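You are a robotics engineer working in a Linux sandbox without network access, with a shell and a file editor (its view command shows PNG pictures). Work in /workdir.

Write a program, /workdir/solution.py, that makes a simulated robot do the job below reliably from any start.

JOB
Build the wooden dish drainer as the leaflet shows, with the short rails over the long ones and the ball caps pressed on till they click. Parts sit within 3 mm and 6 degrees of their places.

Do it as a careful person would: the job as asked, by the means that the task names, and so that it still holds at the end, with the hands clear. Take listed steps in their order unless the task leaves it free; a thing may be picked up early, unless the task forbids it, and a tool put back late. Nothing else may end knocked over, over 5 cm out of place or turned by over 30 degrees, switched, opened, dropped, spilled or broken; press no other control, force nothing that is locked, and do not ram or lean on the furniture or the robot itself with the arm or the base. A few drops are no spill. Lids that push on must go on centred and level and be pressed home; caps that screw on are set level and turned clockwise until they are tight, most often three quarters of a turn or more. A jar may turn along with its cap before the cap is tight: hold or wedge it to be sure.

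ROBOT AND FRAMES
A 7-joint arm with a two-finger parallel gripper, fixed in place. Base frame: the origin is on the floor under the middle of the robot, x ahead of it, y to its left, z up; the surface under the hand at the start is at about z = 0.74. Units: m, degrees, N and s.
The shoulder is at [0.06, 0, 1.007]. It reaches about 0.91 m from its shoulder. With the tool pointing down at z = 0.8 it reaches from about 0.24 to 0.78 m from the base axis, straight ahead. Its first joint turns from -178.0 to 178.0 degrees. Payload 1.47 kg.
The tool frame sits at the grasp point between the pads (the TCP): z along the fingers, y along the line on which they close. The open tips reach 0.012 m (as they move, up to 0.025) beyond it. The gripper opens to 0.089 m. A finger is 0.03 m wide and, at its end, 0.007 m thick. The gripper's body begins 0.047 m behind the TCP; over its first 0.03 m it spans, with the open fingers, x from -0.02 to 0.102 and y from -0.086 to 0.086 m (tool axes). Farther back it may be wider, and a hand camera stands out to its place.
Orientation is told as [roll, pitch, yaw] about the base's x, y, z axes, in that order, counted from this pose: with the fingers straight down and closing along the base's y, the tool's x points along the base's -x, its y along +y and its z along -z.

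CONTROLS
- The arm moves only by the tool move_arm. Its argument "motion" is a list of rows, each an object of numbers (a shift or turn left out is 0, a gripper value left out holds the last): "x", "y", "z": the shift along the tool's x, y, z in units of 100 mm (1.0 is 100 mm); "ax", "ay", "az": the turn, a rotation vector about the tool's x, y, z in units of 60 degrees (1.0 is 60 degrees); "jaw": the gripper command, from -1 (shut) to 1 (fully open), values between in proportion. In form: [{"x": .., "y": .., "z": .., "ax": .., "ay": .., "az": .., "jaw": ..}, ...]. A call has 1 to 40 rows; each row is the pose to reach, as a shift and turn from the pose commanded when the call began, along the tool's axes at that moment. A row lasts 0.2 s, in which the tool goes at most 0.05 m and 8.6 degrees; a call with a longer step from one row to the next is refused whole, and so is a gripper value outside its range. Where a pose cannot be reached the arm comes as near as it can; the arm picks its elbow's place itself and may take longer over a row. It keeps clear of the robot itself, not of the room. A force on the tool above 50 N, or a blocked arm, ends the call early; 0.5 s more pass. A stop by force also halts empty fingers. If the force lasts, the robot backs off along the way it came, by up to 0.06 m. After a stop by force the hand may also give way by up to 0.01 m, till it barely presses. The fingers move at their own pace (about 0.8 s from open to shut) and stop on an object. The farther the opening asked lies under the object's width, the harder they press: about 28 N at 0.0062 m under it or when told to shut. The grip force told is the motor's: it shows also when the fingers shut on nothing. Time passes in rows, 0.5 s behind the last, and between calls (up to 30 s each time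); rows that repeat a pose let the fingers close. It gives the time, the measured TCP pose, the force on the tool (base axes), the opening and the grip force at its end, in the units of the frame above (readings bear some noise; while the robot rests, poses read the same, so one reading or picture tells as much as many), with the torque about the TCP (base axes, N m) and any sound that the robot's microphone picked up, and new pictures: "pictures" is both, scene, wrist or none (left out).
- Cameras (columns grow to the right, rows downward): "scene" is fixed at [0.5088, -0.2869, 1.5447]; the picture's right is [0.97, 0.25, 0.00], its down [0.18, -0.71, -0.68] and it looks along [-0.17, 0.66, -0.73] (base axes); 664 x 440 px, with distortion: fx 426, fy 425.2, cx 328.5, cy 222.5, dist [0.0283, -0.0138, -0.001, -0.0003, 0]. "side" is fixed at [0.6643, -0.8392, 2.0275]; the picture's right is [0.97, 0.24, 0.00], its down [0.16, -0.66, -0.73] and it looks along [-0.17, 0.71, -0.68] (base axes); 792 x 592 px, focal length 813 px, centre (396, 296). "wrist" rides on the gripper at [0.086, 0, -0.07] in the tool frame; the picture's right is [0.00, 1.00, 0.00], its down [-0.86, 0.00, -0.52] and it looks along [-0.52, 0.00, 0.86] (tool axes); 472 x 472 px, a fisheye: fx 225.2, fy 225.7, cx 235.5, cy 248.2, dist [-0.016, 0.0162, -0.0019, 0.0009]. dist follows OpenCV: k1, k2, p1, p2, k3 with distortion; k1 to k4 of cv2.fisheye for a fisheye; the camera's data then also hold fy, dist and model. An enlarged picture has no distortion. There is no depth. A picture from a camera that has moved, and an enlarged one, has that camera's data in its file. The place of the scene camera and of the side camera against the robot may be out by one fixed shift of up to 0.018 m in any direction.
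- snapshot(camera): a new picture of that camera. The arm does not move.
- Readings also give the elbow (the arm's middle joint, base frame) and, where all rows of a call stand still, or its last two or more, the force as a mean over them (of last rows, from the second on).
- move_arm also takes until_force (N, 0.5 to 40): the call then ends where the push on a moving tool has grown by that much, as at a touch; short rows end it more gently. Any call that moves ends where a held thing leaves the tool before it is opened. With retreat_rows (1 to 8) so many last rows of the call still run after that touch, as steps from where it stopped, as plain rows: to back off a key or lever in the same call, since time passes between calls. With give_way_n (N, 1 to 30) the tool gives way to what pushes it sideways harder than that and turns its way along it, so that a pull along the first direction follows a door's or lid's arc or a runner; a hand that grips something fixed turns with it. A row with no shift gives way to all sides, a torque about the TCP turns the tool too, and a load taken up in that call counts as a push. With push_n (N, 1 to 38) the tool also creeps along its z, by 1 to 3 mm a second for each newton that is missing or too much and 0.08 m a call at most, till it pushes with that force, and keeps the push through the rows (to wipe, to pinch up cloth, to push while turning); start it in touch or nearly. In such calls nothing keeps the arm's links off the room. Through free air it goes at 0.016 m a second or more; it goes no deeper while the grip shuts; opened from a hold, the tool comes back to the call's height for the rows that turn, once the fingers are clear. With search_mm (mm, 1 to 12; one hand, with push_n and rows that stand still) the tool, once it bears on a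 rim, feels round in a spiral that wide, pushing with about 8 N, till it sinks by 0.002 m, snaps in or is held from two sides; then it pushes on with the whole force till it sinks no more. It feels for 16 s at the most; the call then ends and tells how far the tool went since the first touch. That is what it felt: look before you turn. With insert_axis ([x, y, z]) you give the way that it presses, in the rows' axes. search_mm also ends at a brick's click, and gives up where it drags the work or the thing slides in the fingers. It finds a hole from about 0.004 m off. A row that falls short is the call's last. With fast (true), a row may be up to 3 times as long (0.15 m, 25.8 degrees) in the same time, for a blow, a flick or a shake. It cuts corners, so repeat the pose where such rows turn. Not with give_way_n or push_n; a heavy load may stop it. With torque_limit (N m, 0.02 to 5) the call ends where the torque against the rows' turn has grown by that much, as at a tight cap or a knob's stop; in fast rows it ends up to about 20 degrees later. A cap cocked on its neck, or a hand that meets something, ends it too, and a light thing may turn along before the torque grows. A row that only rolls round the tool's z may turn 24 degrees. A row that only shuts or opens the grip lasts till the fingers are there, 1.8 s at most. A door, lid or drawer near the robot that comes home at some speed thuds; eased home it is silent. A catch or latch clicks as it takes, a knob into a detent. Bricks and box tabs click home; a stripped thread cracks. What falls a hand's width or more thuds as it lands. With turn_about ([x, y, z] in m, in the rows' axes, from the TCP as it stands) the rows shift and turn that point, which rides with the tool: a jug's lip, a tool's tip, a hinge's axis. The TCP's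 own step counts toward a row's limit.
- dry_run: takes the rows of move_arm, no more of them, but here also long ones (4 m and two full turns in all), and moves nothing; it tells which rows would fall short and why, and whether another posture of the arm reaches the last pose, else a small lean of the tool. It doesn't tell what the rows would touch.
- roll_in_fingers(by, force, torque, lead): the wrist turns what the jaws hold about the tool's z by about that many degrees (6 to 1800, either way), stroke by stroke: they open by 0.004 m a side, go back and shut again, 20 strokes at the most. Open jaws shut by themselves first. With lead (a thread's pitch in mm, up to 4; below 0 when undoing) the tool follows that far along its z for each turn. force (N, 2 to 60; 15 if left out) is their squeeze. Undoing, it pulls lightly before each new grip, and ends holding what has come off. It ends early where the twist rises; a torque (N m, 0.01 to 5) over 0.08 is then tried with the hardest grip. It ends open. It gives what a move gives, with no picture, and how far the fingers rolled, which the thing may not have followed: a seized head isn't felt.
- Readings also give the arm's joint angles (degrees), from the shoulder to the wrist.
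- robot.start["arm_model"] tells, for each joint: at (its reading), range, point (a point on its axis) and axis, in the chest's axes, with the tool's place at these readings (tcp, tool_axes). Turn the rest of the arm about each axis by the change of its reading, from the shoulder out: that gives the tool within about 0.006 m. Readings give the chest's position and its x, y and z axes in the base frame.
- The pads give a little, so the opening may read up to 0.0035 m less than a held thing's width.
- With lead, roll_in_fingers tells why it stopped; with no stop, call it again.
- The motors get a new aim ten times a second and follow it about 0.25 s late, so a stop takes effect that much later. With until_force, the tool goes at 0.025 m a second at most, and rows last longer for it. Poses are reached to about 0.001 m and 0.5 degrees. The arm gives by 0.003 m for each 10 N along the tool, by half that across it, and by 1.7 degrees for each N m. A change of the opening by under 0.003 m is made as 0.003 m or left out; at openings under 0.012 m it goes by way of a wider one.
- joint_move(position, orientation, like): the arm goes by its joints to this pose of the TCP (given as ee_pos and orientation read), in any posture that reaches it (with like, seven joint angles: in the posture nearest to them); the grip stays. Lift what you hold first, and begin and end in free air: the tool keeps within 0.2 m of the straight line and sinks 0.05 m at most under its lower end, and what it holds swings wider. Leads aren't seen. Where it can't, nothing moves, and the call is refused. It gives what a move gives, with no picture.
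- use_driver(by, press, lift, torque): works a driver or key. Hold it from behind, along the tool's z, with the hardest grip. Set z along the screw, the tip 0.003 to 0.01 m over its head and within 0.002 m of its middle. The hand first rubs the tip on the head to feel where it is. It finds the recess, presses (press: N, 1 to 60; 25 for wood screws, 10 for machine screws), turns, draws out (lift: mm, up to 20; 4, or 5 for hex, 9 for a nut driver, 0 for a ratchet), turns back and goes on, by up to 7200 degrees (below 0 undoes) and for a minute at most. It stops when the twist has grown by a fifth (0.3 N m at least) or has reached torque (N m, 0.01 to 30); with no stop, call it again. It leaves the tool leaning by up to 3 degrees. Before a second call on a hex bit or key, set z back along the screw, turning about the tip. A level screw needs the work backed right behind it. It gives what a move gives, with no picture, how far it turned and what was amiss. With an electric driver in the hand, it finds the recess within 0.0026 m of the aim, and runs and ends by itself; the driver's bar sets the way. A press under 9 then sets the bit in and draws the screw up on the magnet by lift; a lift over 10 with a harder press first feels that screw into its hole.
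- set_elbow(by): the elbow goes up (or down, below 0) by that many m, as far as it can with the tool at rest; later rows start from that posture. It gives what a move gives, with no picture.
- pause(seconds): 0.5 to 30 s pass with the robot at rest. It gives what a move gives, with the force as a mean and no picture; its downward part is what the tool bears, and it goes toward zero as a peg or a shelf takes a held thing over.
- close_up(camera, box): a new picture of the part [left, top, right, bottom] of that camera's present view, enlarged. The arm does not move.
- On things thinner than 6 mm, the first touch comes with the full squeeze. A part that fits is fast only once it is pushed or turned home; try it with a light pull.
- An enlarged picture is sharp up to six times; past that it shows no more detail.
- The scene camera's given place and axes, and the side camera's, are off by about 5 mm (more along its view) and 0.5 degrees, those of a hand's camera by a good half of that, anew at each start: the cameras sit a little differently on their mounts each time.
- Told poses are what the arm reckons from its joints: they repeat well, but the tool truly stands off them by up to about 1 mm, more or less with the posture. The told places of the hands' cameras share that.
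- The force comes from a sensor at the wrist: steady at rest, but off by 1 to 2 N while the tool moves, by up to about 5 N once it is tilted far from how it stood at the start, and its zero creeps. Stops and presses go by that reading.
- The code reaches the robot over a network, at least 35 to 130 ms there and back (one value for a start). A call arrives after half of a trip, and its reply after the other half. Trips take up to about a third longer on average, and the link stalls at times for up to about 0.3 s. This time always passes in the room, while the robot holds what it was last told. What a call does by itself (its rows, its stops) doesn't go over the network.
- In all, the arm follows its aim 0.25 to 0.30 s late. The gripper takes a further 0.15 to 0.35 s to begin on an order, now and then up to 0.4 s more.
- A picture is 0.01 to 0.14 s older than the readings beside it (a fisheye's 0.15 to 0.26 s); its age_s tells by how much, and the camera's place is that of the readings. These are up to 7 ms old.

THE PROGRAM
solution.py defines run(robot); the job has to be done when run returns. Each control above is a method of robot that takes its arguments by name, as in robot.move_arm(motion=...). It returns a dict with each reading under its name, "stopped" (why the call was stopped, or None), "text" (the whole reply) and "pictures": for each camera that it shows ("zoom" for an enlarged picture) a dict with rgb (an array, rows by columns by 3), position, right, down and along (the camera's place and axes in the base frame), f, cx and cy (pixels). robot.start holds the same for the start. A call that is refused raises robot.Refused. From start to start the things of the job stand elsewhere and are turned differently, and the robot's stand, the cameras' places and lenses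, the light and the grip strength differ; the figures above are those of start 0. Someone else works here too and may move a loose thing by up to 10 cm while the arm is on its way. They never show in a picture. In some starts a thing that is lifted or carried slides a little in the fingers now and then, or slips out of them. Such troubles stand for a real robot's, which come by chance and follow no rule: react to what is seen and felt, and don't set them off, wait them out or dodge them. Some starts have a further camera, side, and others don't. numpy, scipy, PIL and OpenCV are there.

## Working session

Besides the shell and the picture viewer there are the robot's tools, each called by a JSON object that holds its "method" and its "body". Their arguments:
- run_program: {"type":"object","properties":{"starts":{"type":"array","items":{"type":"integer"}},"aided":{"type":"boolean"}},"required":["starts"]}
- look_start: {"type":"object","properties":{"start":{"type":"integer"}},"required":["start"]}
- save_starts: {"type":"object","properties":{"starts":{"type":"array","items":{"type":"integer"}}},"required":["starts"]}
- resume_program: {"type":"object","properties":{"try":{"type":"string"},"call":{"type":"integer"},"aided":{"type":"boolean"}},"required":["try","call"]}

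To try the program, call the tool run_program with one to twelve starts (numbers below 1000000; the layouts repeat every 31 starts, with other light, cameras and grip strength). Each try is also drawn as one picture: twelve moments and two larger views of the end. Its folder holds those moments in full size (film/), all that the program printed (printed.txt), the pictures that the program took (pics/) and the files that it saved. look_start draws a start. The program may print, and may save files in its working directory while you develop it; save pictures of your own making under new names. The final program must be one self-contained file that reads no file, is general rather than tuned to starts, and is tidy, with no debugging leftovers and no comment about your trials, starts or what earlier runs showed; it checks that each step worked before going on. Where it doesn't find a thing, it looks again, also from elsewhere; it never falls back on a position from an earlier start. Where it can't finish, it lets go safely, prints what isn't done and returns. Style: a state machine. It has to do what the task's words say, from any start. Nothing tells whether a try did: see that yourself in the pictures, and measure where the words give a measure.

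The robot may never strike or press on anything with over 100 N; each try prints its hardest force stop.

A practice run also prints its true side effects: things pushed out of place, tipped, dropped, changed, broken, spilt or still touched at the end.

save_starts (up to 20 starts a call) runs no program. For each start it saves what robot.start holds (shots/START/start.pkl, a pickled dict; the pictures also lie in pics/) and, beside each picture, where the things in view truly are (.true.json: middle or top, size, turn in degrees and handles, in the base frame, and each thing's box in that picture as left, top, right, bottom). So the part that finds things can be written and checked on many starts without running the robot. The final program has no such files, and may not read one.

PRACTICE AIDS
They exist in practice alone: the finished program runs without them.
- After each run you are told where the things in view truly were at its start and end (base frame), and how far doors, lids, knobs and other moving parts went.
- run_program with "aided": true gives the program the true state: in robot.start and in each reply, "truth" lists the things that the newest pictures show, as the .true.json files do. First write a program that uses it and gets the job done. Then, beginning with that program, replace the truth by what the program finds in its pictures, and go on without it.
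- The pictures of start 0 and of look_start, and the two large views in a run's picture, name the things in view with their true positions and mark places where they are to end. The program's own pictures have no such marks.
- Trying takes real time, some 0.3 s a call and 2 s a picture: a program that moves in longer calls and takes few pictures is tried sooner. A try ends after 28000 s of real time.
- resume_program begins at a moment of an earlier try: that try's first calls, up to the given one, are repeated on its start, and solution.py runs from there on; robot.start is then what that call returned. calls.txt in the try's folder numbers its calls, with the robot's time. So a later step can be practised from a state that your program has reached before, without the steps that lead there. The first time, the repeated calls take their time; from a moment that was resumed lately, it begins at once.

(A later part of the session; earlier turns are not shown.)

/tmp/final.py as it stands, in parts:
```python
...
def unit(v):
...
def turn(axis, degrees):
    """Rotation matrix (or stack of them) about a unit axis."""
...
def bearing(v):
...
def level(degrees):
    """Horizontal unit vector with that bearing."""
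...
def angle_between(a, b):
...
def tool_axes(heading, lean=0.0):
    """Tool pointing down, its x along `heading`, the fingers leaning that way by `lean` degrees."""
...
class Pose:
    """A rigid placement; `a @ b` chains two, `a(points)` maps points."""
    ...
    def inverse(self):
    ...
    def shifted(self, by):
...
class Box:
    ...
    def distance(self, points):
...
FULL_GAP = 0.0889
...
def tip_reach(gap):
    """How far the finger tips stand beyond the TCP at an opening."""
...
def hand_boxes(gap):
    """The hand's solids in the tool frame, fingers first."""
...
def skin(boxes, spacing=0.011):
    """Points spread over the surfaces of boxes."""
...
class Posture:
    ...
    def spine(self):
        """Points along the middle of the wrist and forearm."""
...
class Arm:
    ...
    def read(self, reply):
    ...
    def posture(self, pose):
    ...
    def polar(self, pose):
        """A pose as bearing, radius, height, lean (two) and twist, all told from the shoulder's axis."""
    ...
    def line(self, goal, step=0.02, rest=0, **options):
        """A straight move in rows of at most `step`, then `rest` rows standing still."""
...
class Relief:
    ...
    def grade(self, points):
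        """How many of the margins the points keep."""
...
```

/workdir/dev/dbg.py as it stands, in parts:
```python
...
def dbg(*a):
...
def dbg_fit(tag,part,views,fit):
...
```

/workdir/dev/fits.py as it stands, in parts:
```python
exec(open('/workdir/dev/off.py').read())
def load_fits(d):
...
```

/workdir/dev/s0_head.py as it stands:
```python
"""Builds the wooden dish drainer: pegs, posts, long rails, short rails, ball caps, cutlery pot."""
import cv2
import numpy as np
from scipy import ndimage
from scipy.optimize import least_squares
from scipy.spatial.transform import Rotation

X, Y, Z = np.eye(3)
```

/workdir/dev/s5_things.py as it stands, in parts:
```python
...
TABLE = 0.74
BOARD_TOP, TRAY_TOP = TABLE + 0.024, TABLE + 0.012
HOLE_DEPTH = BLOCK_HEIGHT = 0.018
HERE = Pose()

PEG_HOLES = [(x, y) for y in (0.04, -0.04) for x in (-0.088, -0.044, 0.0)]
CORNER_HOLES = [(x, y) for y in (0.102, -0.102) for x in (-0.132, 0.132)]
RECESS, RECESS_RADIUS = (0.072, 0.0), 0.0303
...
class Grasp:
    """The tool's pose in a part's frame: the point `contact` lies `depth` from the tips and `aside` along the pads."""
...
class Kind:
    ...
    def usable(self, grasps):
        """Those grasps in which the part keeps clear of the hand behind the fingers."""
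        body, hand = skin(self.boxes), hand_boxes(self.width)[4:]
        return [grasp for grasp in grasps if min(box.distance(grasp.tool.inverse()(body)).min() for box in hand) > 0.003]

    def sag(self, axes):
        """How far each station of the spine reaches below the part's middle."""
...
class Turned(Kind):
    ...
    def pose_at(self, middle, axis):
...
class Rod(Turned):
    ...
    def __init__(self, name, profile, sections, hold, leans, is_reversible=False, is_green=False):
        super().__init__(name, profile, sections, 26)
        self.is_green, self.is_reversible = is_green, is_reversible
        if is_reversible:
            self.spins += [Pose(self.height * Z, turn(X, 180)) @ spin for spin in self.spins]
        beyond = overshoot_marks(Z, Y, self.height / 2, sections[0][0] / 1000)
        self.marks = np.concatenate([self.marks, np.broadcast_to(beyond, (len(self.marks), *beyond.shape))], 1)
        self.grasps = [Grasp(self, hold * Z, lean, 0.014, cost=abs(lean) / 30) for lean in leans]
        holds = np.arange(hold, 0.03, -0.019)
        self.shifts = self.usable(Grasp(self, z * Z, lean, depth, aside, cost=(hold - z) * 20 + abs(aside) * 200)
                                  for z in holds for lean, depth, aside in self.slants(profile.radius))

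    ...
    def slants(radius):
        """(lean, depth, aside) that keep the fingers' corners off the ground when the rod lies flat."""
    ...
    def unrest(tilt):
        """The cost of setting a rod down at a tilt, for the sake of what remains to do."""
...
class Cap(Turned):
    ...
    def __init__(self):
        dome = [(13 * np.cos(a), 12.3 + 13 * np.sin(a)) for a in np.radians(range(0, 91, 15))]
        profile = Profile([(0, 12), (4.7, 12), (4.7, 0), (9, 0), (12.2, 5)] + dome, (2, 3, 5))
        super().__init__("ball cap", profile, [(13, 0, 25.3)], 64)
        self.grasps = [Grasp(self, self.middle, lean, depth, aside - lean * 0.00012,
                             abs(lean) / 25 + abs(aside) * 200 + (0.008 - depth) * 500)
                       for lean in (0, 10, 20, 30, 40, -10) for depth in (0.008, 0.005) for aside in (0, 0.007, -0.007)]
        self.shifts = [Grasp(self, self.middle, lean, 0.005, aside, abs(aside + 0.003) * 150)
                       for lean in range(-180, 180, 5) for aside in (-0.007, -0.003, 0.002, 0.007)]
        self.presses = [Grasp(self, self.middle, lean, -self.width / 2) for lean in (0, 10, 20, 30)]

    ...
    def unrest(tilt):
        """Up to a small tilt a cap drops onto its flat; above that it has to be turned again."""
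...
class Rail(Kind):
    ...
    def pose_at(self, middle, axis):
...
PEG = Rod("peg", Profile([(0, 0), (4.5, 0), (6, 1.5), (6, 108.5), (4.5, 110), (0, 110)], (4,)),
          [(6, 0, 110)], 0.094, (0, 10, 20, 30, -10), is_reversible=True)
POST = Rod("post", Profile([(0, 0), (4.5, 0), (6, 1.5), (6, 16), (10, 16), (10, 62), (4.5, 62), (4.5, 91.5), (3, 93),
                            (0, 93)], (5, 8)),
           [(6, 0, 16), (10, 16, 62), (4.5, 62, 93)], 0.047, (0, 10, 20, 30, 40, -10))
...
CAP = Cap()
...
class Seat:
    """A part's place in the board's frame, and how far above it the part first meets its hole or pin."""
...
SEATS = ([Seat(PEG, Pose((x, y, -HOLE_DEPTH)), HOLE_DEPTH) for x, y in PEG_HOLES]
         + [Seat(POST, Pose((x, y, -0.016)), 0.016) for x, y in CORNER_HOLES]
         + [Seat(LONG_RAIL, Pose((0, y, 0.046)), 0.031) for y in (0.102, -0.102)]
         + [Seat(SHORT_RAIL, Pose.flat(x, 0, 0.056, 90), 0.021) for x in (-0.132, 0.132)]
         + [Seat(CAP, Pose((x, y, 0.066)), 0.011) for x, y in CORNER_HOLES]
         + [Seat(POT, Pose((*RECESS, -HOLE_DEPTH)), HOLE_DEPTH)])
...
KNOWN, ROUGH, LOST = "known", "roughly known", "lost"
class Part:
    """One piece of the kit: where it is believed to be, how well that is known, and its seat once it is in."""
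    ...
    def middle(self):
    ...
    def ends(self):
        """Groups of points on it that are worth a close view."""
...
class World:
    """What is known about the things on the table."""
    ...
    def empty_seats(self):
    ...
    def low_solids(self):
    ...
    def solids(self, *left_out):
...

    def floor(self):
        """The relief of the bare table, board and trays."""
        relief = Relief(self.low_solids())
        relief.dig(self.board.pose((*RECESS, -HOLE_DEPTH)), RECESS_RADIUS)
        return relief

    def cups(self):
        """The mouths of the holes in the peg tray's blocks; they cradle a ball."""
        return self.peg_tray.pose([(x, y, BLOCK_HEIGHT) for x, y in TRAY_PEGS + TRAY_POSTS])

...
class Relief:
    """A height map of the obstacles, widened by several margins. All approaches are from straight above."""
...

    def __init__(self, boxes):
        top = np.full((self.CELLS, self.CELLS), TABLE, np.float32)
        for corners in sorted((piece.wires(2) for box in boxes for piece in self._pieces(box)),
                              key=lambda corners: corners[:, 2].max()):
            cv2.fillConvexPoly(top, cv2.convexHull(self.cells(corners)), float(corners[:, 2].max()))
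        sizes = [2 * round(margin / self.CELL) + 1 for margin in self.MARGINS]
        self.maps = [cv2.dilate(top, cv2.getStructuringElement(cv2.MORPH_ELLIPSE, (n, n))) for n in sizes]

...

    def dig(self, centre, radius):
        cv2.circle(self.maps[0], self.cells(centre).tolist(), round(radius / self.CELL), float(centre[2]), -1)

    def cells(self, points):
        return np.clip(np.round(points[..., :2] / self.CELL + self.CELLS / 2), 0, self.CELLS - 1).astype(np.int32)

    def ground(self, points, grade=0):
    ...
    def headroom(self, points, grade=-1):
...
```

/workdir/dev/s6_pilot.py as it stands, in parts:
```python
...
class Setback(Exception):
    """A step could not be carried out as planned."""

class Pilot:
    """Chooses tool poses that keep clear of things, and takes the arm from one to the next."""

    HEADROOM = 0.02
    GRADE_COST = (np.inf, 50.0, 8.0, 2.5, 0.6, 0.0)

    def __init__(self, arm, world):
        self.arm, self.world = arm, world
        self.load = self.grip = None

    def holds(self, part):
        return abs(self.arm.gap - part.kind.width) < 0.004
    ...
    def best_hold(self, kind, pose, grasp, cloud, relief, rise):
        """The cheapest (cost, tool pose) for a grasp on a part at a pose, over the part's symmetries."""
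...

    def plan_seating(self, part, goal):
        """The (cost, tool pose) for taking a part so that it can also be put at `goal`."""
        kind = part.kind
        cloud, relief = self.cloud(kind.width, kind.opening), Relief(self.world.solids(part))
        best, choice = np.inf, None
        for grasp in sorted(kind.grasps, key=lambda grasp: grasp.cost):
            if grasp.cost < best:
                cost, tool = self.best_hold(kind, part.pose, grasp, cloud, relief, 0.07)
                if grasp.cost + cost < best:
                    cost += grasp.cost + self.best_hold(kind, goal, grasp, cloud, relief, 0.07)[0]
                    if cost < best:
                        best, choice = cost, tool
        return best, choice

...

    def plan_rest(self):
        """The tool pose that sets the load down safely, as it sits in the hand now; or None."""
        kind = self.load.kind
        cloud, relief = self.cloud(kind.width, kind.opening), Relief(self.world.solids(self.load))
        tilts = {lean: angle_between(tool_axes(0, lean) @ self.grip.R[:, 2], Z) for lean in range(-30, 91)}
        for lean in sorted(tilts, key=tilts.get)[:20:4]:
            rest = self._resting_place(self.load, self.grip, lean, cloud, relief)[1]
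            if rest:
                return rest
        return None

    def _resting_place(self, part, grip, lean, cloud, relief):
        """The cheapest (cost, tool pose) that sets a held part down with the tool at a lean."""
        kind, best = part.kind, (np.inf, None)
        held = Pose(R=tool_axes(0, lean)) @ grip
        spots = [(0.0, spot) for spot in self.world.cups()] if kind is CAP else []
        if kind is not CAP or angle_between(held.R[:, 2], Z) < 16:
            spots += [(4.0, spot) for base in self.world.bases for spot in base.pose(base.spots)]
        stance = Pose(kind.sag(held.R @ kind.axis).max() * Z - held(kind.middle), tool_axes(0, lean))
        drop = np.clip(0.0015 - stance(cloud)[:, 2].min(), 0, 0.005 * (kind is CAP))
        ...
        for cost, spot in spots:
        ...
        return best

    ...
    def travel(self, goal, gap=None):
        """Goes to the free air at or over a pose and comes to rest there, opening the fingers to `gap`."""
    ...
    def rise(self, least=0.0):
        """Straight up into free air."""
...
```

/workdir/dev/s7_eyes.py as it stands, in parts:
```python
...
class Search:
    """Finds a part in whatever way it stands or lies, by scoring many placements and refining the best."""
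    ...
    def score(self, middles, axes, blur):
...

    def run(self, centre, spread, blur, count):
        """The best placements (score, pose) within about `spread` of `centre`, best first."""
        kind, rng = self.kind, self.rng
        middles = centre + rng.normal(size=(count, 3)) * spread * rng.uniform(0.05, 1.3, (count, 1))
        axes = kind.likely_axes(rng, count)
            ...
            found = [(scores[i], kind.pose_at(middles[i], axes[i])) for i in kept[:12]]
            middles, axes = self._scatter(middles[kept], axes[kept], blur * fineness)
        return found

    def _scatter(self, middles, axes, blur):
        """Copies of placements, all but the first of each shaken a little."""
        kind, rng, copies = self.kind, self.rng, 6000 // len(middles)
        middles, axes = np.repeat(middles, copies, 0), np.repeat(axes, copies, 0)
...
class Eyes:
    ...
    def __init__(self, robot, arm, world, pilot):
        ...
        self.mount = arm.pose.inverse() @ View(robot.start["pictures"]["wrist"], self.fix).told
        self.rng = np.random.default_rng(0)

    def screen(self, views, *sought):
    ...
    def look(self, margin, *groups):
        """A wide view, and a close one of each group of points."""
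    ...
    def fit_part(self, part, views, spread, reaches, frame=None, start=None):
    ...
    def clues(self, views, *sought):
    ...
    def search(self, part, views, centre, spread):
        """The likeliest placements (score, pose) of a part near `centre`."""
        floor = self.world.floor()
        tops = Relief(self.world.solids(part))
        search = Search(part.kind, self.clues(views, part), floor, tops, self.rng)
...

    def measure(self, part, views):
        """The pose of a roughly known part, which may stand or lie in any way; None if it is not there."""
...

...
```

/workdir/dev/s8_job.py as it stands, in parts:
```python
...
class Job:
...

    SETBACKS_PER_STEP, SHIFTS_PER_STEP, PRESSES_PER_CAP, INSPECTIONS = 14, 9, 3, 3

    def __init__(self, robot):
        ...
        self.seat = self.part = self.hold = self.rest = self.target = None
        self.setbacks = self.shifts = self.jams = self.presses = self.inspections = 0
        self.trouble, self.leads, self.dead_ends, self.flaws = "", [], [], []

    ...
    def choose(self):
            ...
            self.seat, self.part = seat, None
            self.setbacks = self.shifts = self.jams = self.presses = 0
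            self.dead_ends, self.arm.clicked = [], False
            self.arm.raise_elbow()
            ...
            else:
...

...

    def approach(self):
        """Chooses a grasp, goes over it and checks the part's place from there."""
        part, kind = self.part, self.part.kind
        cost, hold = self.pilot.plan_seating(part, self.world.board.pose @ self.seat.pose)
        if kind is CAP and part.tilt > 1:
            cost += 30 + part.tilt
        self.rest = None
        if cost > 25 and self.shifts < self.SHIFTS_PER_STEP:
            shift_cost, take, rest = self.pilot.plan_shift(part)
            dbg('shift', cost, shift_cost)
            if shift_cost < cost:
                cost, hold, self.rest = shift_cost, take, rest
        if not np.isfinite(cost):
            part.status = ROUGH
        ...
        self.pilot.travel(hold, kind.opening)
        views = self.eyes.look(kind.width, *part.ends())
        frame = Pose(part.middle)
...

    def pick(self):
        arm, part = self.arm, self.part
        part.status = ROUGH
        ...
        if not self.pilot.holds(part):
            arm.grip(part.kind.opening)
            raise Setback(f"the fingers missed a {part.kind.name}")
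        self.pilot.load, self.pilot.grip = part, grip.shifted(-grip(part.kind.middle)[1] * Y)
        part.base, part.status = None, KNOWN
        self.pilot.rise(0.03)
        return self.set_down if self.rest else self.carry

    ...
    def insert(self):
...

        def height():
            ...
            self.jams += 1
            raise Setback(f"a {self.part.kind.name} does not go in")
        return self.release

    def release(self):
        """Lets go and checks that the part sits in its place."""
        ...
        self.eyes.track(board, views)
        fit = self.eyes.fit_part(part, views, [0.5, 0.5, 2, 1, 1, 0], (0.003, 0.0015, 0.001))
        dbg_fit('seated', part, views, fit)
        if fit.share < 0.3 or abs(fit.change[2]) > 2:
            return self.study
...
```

```bash
cd /workdir && cat > dev/ed.py <<'EOF'
def sub(path, old, new, n=1):
    path='/workdir/dev/'+path
    s=open(path).read(); assert s.count(old)>=1,(path,old); assert n==0 or s.count(old)==1,(path,old,s.count(old))
    open(path,'w').write(s.replace(old,new))
def between(path,a,b,new):
    path='/workdir/dev/'+path
    s=open(path).read(); i=s.index(a); j=s.index(b,i+1) if b else len(s); open(path,'w').write(s[:i]+new+s[j:])
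EOF
python3 - <<'EOF'
exec(open('/workdir/dev/ed.py').read())
import re
# relief
for f in ('s6_pilot.py','s7_eyes.py'):
    p='/workdir/dev/'+f; s=open(p).read(); s=re.sub(r'Relief\(self\.world\.solids\(([\w.]+)\)\)',r'self.world.relief(\1)',s); open(p,'w').write(s)
between('s5_things.py','    def floor(self):','    def cups(self):','''    def recess(self):
        """The middle of the floor of the pot's recess."""
        return self.board.pose((*RECESS, -HOLE_DEPTH)) if self.board.pose else None

    def floor(self):
        """The relief of the bare table, board and trays."""
        return Relief(self.low_solids(), self.recess())

    def relief(self, *left_out):
        return Relief(self.solids(*left_out), self.recess())

    def clearance(self, points, *left_out):
        """How far points are from the table and the things on it, also under overhangs."""
        board, *others = self.solids(*left_out)
        local = points - self.recess()
        hollow = np.minimum(RECESS_RADIUS - np.linalg.norm(local[..., :2], axis=-1), local[..., 2])
        centre = points.reshape(-1, 3).mean(0)
        near = np.linalg.norm(points - centre, axis=-1).max() + 0.03
        return np.min([points[..., 2] - TABLE, np.maximum(board.distance(points), hollow)]
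                      + [box.distance(points) for box in others if box.distance(centre) < near], 0)

    def sockets(self, kind):
        """The poses in which a part sits in a hole or on pins."""
        poses = [self.board.pose @ seat.pose for seat in self.empty_seats() if seat.kind is kind]
        if kind in (PEG, POST):
            mouths = np.vstack([self.cups(), self.board.pose([(x, y, 0) for x, y in PEG_HOLES + CORNER_HOLES])])
            poses = [Pose(mouth - (HOLE_DEPTH if kind is PEG else TENON) * Z) for mouth in mouths]
        return poses

''')
sub('s5_things.py','HOLE_DEPTH = BLOCK_HEIGHT = 0.018\n','HOLE_DEPTH, BLOCK_HEIGHT, TENON = 0.018, 0.018, 0.016\n')
sub('s5_things.py','Seat(POST, Pose((x, y, -0.016)), 0.016)','Seat(POST, Pose((x, y, -TENON)), TENON)')
sub('s5_things.py','    def __init__(self, boxes):\n        top','    def __init__(self, boxes, recess):\n        top')
sub('s5_things.py','''        sizes = [2 * round''','''        if recess is not None:
            ticks = (np.arange(self.CELLS) - self.CELLS / 2) * self.CELL
            inside = np.hypot(ticks - recess[0], ticks[:, None] - recess[1]) < RECESS_RADIUS
            top[inside & (top < BOARD_TOP + 0.001)] = recess[2]
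        sizes = [2 * round''')
between('s5_things.py','    def dig(self','    def cells(self','')
# grasps
sub('s5_things.py','''        holds = np.arange(hold, 0.03, -0.019)
        self.shifts = self.usable(Grasp(self, z * Z, lean, depth, aside, cost=(hold - z) * 20 + abs(aside) * 200)
                                  for z in holds for lean, depth, aside in self.slants(profile.radius))''',
'''        _, low, high = np.array(max(sections)) / 1000
        holds = [z for z in hold + 0.016 * np.arange(-5, 2) if low - 0.002 < z < high + 0.002]
        self.shifts = self.usable(Grasp(self, z * Z, lean, depth, aside, cost=abs(hold - z) * 80 + abs(aside) * 200)
                                  for z in holds for lean, depth, aside in self.slants(profile.radius))''')
sub('s5_things.py','''        self.shifts = [Grasp(self, self.middle, lean, 0.005, aside, abs(aside + 0.003) * 150)
                       for lean in range(-180, 180, 5) for aside in (-0.007, -0.003, 0.002, 0.007)]''',
'''        self.shifts = [Grasp(self, self.middle, lean, 0.005, aside, (aside * 200 + 0.4) ** 2)
                       for lean in range(-180, 180, 5) for aside in (-0.011, -0.007, -0.003, 0.002, 0.007, 0.011)]''')
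sub('s5_things.py','''        return [grasp for grasp in grasps if min(box.distance(grasp.tool.inverse()(body)).min() for box in hand) > 0.003]''',
'''        return [grasp for grasp in grasps
                if all(box.distance(grasp.tool.inverse()(body)).min() > 0.003 for box in hand)]''')
# pilot
sub('s0_head.py','import cv2\n','from collections import namedtuple\n\nimport cv2\n')
sub('s6_pilot.py','''class Pilot:''','''Plan = namedtuple("Plan", "cost hold opening rest", defaults=(np.inf, None, None, None))
Plan.__doc__ = """The tool pose and opening for taking a part, and the tool pose for setting it down, if any."""


class Pilot:''')
sub('s6_pilot.py','''        self.load = self.grip = None
''','''        self.load = self.grip = None
        self.rng = np.random.default_rng(0)
''')
between('s6_pilot.py','    def plan_seating','    def plan_rest','''    def plan(self, part, goal):
        """How to take a part: straight to `goal` if that goes well, or else to a place from where it does."""
        kind, best = part.kind, self.plan_seating(part, goal)
        for opening, worth_trying in ((kind.opening, 25), (kind.width + 0.005, 100)):
            if best.cost > worth_trying:
                best = min(best, self.plan_shift(part, opening), key=lambda plan: plan.cost)
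        return best

    def plan_seating(self, part, goal):
        """The plan for taking a part so that it can also be put at `goal`."""
        kind, best = part.kind, Plan()
        cloud, relief = self.cloud(kind.width, kind.opening), self.world.relief(part)
        for grasp in sorted(kind.grasps, key=lambda grasp: grasp.cost):
            cost = grasp.cost + (30 + part.tilt if kind is CAP and part.tilt > 1 else 0)
            if cost < best.cost:
                taking, tool = self.best_hold(kind, part.pose, grasp, cloud, relief, 0.07)
                if cost + taking < best.cost:
                    cost += taking + self.best_hold(kind, goal, grasp, cloud, relief, 0.07)[0]
                    best = min(best, Plan(cost, tool, kind.opening), key=lambda plan: plan.cost)
        return best

    def plan_shift(self, part, opening):
        """The plan for setting a part down elsewhere, as upright as can be."""
        kind, best, options = part.kind, Plan(), []
        cloud, relief = self.cloud(kind.width, opening), self.world.relief(part)
        for pose in [part.pose] + [CAP.pose_at(part.middle, Z)] * (kind is CAP):
            for grasp in kind.shifts:
                cost, tool = self.best_hold(kind, pose, grasp, cloud, relief, 0.06)
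                cost += grasp.cost + 15 * (pose is not part.pose) + 10 * (opening < kind.opening)
                grip = grasp.tool.inverse() if pose is part.pose else tool.inverse() @ part.pose
                for lean in range(-30, 91, 5) if np.isfinite(cost) else ():
                    tilt = angle_between(tool_axes(0, lean) @ grip.R[:, 2], Z)
                    options.append((cost + kind.unrest(tilt) + abs(lean) / 30, tool, grip, lean))
        cloud = self.cloud(kind.width, kind.opening)
        for cost, tool, grip, lean in sorted(options, key=lambda option: option[0])[:150]:
            if cost < best.cost - 1:
                extra, rest = self._resting_place(part, grip, lean, cloud, relief)
                best = min(best, Plan(cost + extra, tool, opening, rest), key=lambda plan: plan.cost)
        return best

    def plan_push(self, part):
        """A level stroke of the shut fingers that frees a part: (start, end, the part's likely shift); or None."""
        cloud, relief = skin(hand_boxes(0.0), 0.007), self.world.relief()
        for _, contact, radius, way, length in sorted(self._pushes(part), key=lambda push: push[0]):
            for steepest in np.repeat((5, 15, 30, 45, 60), 40):
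                touch = self._fingers_at(contact + self.rng.uniform(-0.009, 0.45 * radius) * Z, way, steepest)
                start, end = touch.shifted(-self.rng.uniform(0.006, 0.01 + steepest / 1500) * way), touch.shifted(length * way)
                if (touch.R[:, 2] @ way > -0.25 and relief.headroom(start(cloud), 1) > 0.001
                        and all(self.arm.posture(pose).easy for pose in (start, end, start.shifted(0.06 * Z)))
                        and all(self.world.clearance(touch(cloud) + step * way, part).min() > 0.0015
                                for step in np.arange(length, -0.02, -0.006))):
                    return start, end, length * way
        return None

    def _pushes(self, part):
        """Ways in which a part is free to slide: (cost of taking it then, point to push, its radius, way, length)."""
        kind, world, axis = part.kind, self.world, part.pose.R @ part.kind.axis
        cloud, relief, floor = self.cloud(kind.width, kind.opening), world.relief(part), world.floor()
        stations, radii = part.middle + np.outer(kind.spine[0], axis), kind.spine[1] + 0 * kind.spine[0]
        least = np.minimum(world.clearance(stations, part), radii) - 0.002
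        holds = [part.pose @ spin @ grasp.tool for grasp in kind.shifts for spin in kind.spins]
        holds = [tool for tool in holds if tool.R[2, 2] < -0.8 and abs(tool.R[2, 1]) < 0.15
                 and tool(cloud)[:, 2].min() > part.middle[2] - kind.sag(axis).max() + 0.001]
        holds = [holds[i] for i in self.rng.permutation(len(holds))[:40]]
        for way in level(bearing(axis) + np.arange(0, 360, 15)):
            contact, radius = part.middle - kind.width / 2 * way, min(kind.width, kind.height) / 2
            if kind is not CAP and abs(way @ axis) > 0.85:
                contact, radius = part.middle - np.sign(way @ axis) * kind.length / 2 * axis, 0.005
            elif kind is not CAP and abs(way @ axis) > 0.3:
                continue
            for length in (0.007, 0.012, 0.02, 0.03, 0.045, 0.07, 0.11, 0.17)[:5 if kind is CAP else 8]:
                path = stations + np.linspace(0, length, 20)[:, None, None] * way
                goal = part.middle + length * way
                if np.any(world.clearance(path, part) < least) or world.outlying(goal) > max(0.05, world.outlying(part.middle)):
                    break
                cost = min([self.cost(tool.shifted(length * way), cloud, relief, 0.06) for tool in holds] + [200 - 600 * length])
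                if floor.ground(goal) < floor.ground(part.middle) - 0.005:
                    cost += 60 if way @ unit(goal - self.arm.shoulder) < -0.3 else 10
                yield cost + 60 * length + self.rng.uniform(0, 3), contact, radius, way, length

    def _fingers_at(self, point, way, steepest):
        """A random pose of the shut hand, leaning by up to `steepest`, whose leading tip edge lies across a point."""
        quarter = self.rng.integers(4)
        axes = turn(level(self.rng.uniform(0, 360)), self.rng.uniform(0, steepest)) @ tool_axes(bearing(way) + 90 * quarter)
        ahead = (X, Y, -X, -Y)[quarter]
        edge = (ahead + self.rng.uniform(-0.65, 0.65) * np.cross(Z, ahead)) * [0.015, 0.007, 0] + tip_reach(0.0) * Z
        return Pose(point - axes @ edge, axes)

''')
sub('s5_things.py','''    def sockets(self, kind):''','''    def outlying(self, point):
        """How far a point is from the board and the trays, where the table is sure to be."""
        return min(box.distance(point) for box in self.low_solids())

    def sockets(self, kind):''')
between('s6_pilot.py','        tilts = {lean:','    def _resting_place','''        tilts = {lean: angle_between(tool_axes(0, lean) @ self.grip.R[:, 2], Z) for lean in range(-30, 91)}
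        for lean in sorted(tilts, key=lambda lean: (kind.unrest(tilts[lean]), abs(lean))):
            rest = self._resting_place(self.load, self.grip, lean, cloud, relief)[1]
            if rest:
                return rest
        return None

''')
# eyes
sub('s7_eyes.py','''        self.rng = np.random.default_rng(0)
''','''        self.rng = pilot.rng
''')
sub('s7_eyes.py','''    def run(self, centre, spread, blur, count):
        """The best placements (score, pose) within about `spread` of `centre`, best first."""
        kind, rng = self.kind, self.rng
''','''    def run(self, centre, spread, sockets):
        """The best placements (score, pose) within about `spread` of `centre` or in one of `sockets`, best first."""
        kind, rng = self.kind, self.rng
        blur, count = (0.0008, 12000) if kind is CAP else (0.002, 60000)
''')
sub('s7_eyes.py','''            middles, axes = self._scatter(middles[kept], axes[kept], blur * fineness)
        return found
''','''            middles, axes = self._scatter(middles[kept], axes[kept], blur * fineness)
        for pose in sockets:
            if np.linalg.norm((pose(kind.middle) - centre)[:2]) < 3 * spread:
                found.append((self.score(pose(kind.middle)[None], (pose.R @ kind.axis)[None], blur / 3)[0] + 0.05, pose))
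        return sorted(found, key=lambda option: -option[0])
''')
between('s7_eyes.py','        floor = self.world.floor()\n        tops','    def measure','''        search = Search(part.kind, self.clues(views, part), self.world.floor(), self.world.relief(part), self.rng)
        return search.run(centre, spread, self.world.sockets(part.kind))

''')
# job
between('s8_job.py','    def approach(self):','        views = self.eyes.look(kind.width, *part.ends())','''    def approach(self):
        """Chooses a grasp, goes over it and checks the part's place from there."""
        part, kind = self.part, self.part.kind
        if self.shifts > self.SHIFTS_PER_STEP:
            self.trouble = f"a {kind.name} cannot be brought into a good hold"
            return self.withdraw
        cost, hold, opening, self.rest = self.pilot.plan(part, self.world.board.pose @ self.seat.pose)
        if hold is None or self.misses >= 3:
            return self.push
        dbg('shift' if self.rest else 'hold', cost, self.arm.polar(hold), opening)
        self.misses += 1
        self.pilot.travel(hold, opening)
''')
sub('s8_job.py','''    def pick(self):
''','''    def push(self):
        """Pushes a part that lies too tight to be taken out into the open."""
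        arm, part = self.arm, self.part
        stroke = self.pilot.plan_push(part)
        self.shifts, self.misses, part.status = self.shifts + 1, 0, ROUGH
        if stroke is None:
            raise Setback(f"a {part.kind.name} lies where the hand cannot get at it")
        start, end, shift = stroke
        dbg('PUSH', part.middle, shift * 1000, arm.polar(start))
        self.pilot.travel(start)
        arm.grip(0)
        if arm.line(start, 0.005, rest=1, until_force=5):
            raise Setback(f"the hand met something on its way to a {part.kind.name}")
        stopped = arm.line(end, 0.005, rest=1, until_force=6)
        dbg('   pushed', stopped, (arm.pose.p - end.p) * 1000, arm.force)
        part.pose, part.base = part.pose.shifted(shift + (arm.pose.p - end.p) * [1, 1, 0]), None
        arm.line(start, 0.008)
        self.pilot.rise()
        return self.study

    def pick(self):
''')
sub('s8_job.py','''            arm.grip(part.kind.opening)
            raise''','''            arm.grip(part.kind.width + 0.005)
            raise''')
sub('s8_job.py','''        part.base, part.status = None, KNOWN
''','''        part.base, part.status, self.misses = None, KNOWN, 0
''')
sub('s8_job.py','14, 9, 3, 3','24, 14, 3, 3')
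sub('s8_job.py','self.setbacks = self.shifts = self.jams = self.presses = self.inspections = 0','self.setbacks = self.shifts = self.misses = self.jams = self.presses = self.inspections = 0')
sub('s8_job.py','self.setbacks = self.shifts = self.jams = self.presses = 0\n','self.setbacks = self.shifts = self.misses = self.jams = self.presses = 0\n')
sub('s8_job.py','''            raise Setback(f"a {self.part.kind.name} does not go in")
        return self.release
''','''            raise Setback(f"a {self.part.kind.name} does not go in")
        self.felt_home = abs(height()) < 0.0025
        return self.release
''')
sub('s8_job.py','''        fit = self.eyes.fit_part(part, views, [0.5, 0.5, 2, 1, 1, 0], (0.003, 0.0015, 0.001))
        dbg_fit('seated', part, views, fit)
        if fit.share < 0.3 or abs(fit.change[2]) > 2:''','''        fit = self.eyes.fit_part(part, views, [0.5, 0.5, 0.3, 0.5, 0.5 if kind.is_round else 0.1, 0], (0.002, 0.001))
        dbg_fit('seated', part, views, fit)
        if fit.share < 0.4 or not self.felt_home:''')
sub('s8_job.py','''        self.trouble, self.leads,''','''        self.felt_home = False
        self.trouble, self.leads,''')
EOF
cat > dev/st.py <<'EOF'
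exec(open('/workdir/dev/fits.py').read())
import time,types
class FakeArm(Arm):
    def __init__(s): s.shoulder=np.array([.06,0,1.007]); s.gap=FULL_GAP
def world_at(d,call=None):
    sts=[eval(l) for l in open(f'/workdir/runs/{d}/states.txt')]; st=[s for s in sts if call is None or s['call']<=call][-1]
    w=World(); K={s.kind.name:s.kind for s in SEATS}; w.leaflet=Pose(*st['leaflet'])
    for b,p in zip(w.bases,st['bases']): b.pose=Pose(*p)
    for n,p,b,status,s in st['parts']:
        q=Part(K[n],Pose(*p),w.bases[b] if b>=0 else None,status); q.seat=SEATS[s] if s>=0 else None; w.parts.append(q)
    return w,Pilot(FakeArm(),w),sts
def nearest(w,p): return min(w.parts,key=lambda q:np.linalg.norm(q.middle[:2]-np.array(p)[:2]))
def tryplan(w,pl,part):
    seat=[s for s in w.empty_seats() if s.kind is part.kind][0]; t=time.time()
    plan=pl.plan(part,w.board.pose@seat.pose); r=f'plan {plan.cost:.0f} op {plan.opening} {time.time()-t:.0f}s'; t=time.time()
    if plan.hold is None:
        s=pl.plan_push(part); r+=f' push {None if s is None else ((s[2]*1000).round(),pl.arm.polar(s[0]).round(2))} {time.time()-t:.0f}s'
    return r
EOF
cat > dev/t13.py <<'EOF'
exec(open('/workdir/dev/st.py').read())
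np.set_printoptions(suppress=True)
for d,p in (('018_start72',(.67,.078)),('018_start65',(.743,.42)),('018_start71',(.373,.431))):
    w,pl,sts=world_at(d); part=nearest(w,p); print(d,[s['call'] for s in sts][-9:],part.kind.name,part.middle.round(4),(w.board.pose.inverse()(part.middle)*1000).round(),tryplan(w,pl,part))
    s=pl.plan_push(part); print('   push',s and ((s[2]*1000).round(),pl.arm.polar(s[0]).round(2)))
EOF
time python3 dev/t13.py
```

```text
018_start72 [140, 159, 178, 192, 207, 209, 219, 221, 230] post [0.6702 0.0787 0.7504] [ 39. 147. -14.] plan inf op None 1s push (array([ -1., -20.,   0.]), array([  12.94,    0.65,    0.77,   -8.32,  -10.15, -105.91])) 2s
   push (array([ -2., -45.,   0.]), array([ 13.43,   0.64,   0.77,  -2.46, -17.36,  73.6 ]))
018_start65 [154, 168, 176, 184, 199, 201, 210, 212, 221] post [0.7432 0.4206 0.7501] [215. 167. -14.] plan inf op None 1s push None 2s
   push None
018_start71 [689, 699, 709, 722, 737, 739, 748, 750, 759] ball cap [0.3709 0.4298 0.7581] [71.  6. -6.] plan inf op None 12s push None 5s
   push None
real	0m31.360s
user	0m30.788s
sys	0m0.370s
```

```bash
cd /workdir && python3 - <<'EOF'
exec(open('/workdir/dev/ed.py').read())
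sub('s5_things.py','''        self.presses = [''','''        self.shifts += [Grasp(self, self.middle, 0, 0.003, aside, 3.0) for aside in np.arange(-0.012, 0.013, 0.002)]
        self.presses = [''')
sub('s6_pilot.py','0.45 * radius','0.62 * radius')
EOF
cat > dev/t14.py <<'EOF'
exec(open('/workdir/dev/st.py').read())
np.set_printoptions(suppress=True)
w,pl,sts=world_at('018_start71'); part=nearest(w,(.373,.431)); print(tryplan(w,pl,part)); s=pl.plan_push(part); print('   push',s and ((s[2]*1000).round(),pl.arm.polar(s[0]).round(3)))
w,pl,sts=world_at('018_start65'); part=nearest(w,(.743,.42))
L=w.leaflet.inverse(); print(L(part.pose.p).round(3),L(part.pose(.093*Z)).round(3),L(pl.arm.shoulder).round(3))
for c,contact,r,way,l in sorted(pl._pushes(part),key=lambda p:p[0])[:14]: print(round(c),L(contact).round(3),(L.R@way).round(2),l)
EOF
python3 dev/t14.py
```

```text
plan inf op None 13s push (array([ 0., -7.,  0.]), array([56.73,  0.56,  0.79,  1.05,  0.26, 35.29])) 5s
   push None
[0.23 0.06 0.01] [ 0.21  -0.031  0.01 ] [ 0.118 -0.781  0.267]
8 [0.23 0.06 0.01] [ 0.3  -0.96  0.  ] 0.045
13 [0.23 0.06 0.01] [ 0.04 -1.    0.  ] 0.045
13 [0.23 0.06 0.01] [ 0.04 -1.    0.  ] 0.07
15 [0.23 0.06 0.01] [ 0.3  -0.96  0.  ] 0.07
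81 [0.211 0.019 0.01 ] [ 0.88 -0.47  0.  ] 0.045
109 [0.23 0.06 0.01] [ 0.04 -1.    0.  ] 0.17
143 [0.23 0.06 0.01] [ 0.04 -1.    0.  ] 0.11
185 [0.23 0.06 0.01] [ 0.04 -1.    0.  ] 0.03
185 [0.23 0.06 0.01] [ 0.3  -0.96  0.  ] 0.03
187 [0.211 0.019 0.01 ] [ 0.88 -0.47  0.  ] 0.03
191 [0.23 0.06 0.01] [ 0.04 -1.    0.  ] 0.02
192 [0.23 0.06 0.01] [ 0.3  -0.96  0.  ] 0.02
192 [0.211 0.019 0.01 ] [ 0.88 -0.47  0.  ] 0.02
194 [0.23 0.06 0.01] [ 0.04 -1.    0.  ] 0.012
```

```bash
cd /workdir && cat > dev/t14.py <<'EOF'
exec(open('/workdir/dev/st.py').read())
np.set_printoptions(suppress=True)
w,pl,sts=world_at('018_start71'); part=nearest(w,(.373,.431))
cloud,relief=pl.cloud(.026,.031),w.relief(part); pose=CAP.pose_at(part.middle,Z)
res=[]
for g in CAP.shifts[-13:]:
    for sp in CAP.spins:
        t=pose@sp@g.tool; P=t(cloud); h=P[:,2]-relief.ground(P,0); i=h.argmin(); res.append((h[i],cloud[i],np.linalg.norm((P[i]-w.recess())[:2]),P[i,2],relief.ground(P[i],0)))
for r in sorted(res,key=lambda r:-r[0])[:5]: print(np.round(r[0]*1000,1),(r[1]*1000).round(1),np.round(r[2:],4))
print(CAP.middle,CAP.width,part.middle)
EOF
python3 dev/t14.py
```

```text
-8.9 [16.  13.  24.9] [0.0344 0.7551 0.764 ]
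-8.9 [  5.3 -20.5  24.9] [0.0307 0.7551 0.764 ]
-8.9 [16.  20.5 24.9] [0.031  0.7551 0.764 ]
-8.9 [16.  13.  24.9] [0.0328 0.7551 0.764 ]
-8.9 [ 16.  -20.5  24.9] [0.0358 0.7551 0.764 ]
[0.      0.      0.01265] 0.026 [0.37088249 0.42984186 0.75810882]
```

```bash
cd /workdir && cat >> dev/t14.py <<'EOF'
res=[]
for g in CAP.shifts[-13:]:
    for sp in CAP.spins:
        t=pose@sp@g.tool; P=t(cloud); low=P[:,2]<.7648; res.append((np.linalg.norm((P[low]-w.recess())[:,:2],axis=1).max(),np.linalg.norm((t.p-w.recess())[:2]),low.sum(),relief.grade(P)))
print(np.round(sorted(res)[:5],4)); m=relief.maps[0]; c=relief.cells(w.recess()); print(((m[c[1]-17:c[1]+18,c[0]-17:c[0]+18]<.76).sum(1)))
EOF
python3 dev/t14.py | tail -8
```

```text
[0.      0.      0.01265] 0.026 [0.37088249 0.42984186 0.75810882]
[[ 0.0286  0.0006 32.      0.    ]
 [ 0.0286  0.0006 32.      0.    ]
 [ 0.0293  0.0013 32.      0.    ]
 [ 0.0293  0.0013 32.      0.    ]
 [ 0.0293  0.0016 32.      0.    ]]
[ 0  0  0  9 14 17 20 22 24 25 26 27 28 29 30 30 30 30 30 30 30 30 29 28
 27 26 25 24 22 20 17 14  9  0  0]
```

```bash
cd /workdir && wc -l dev/s*.py && ls dev
```

```text
    10 dev/s0_head.py
    82 dev/s1_geom.py
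    88 dev/s2_view.py
   237 dev/s3_edges.py
   187 dev/s4_arm.py
   447 dev/s5_things.py
   260 dev/s6_pilot.py
   323 dev/s7_eyes.py
   395 dev/s8_job.py
    10 dev/slides.py
    18 dev/st.py
  2057 total
base.py
build.sh
cases.py
dbg.py
e1.py
e2.py
e3.py
e4.py
e5.py
e6.py
e7.py
e8.py
e9.py
ed.py
final.py
final.sh
fits.py
meas1.py
meas2.py
off.py
par.sh
r_state.py
resume.py
s0_head.py
s1_geom.py
s2_view.py
s3_edges.py
s4_arm.py
s5_things.py
s6_pilot.py
s7_eyes.py
s8_job.py
show.sh
slides.py
st.py
sum.sh
t1.py
t10.py
t11.py
t12.py
t13.py
t14.py
t2.py
t3.py
t4.py
t5.py
t6.py
t7.py
t8.py
t9.py
x_ball.py
x_search.py
```

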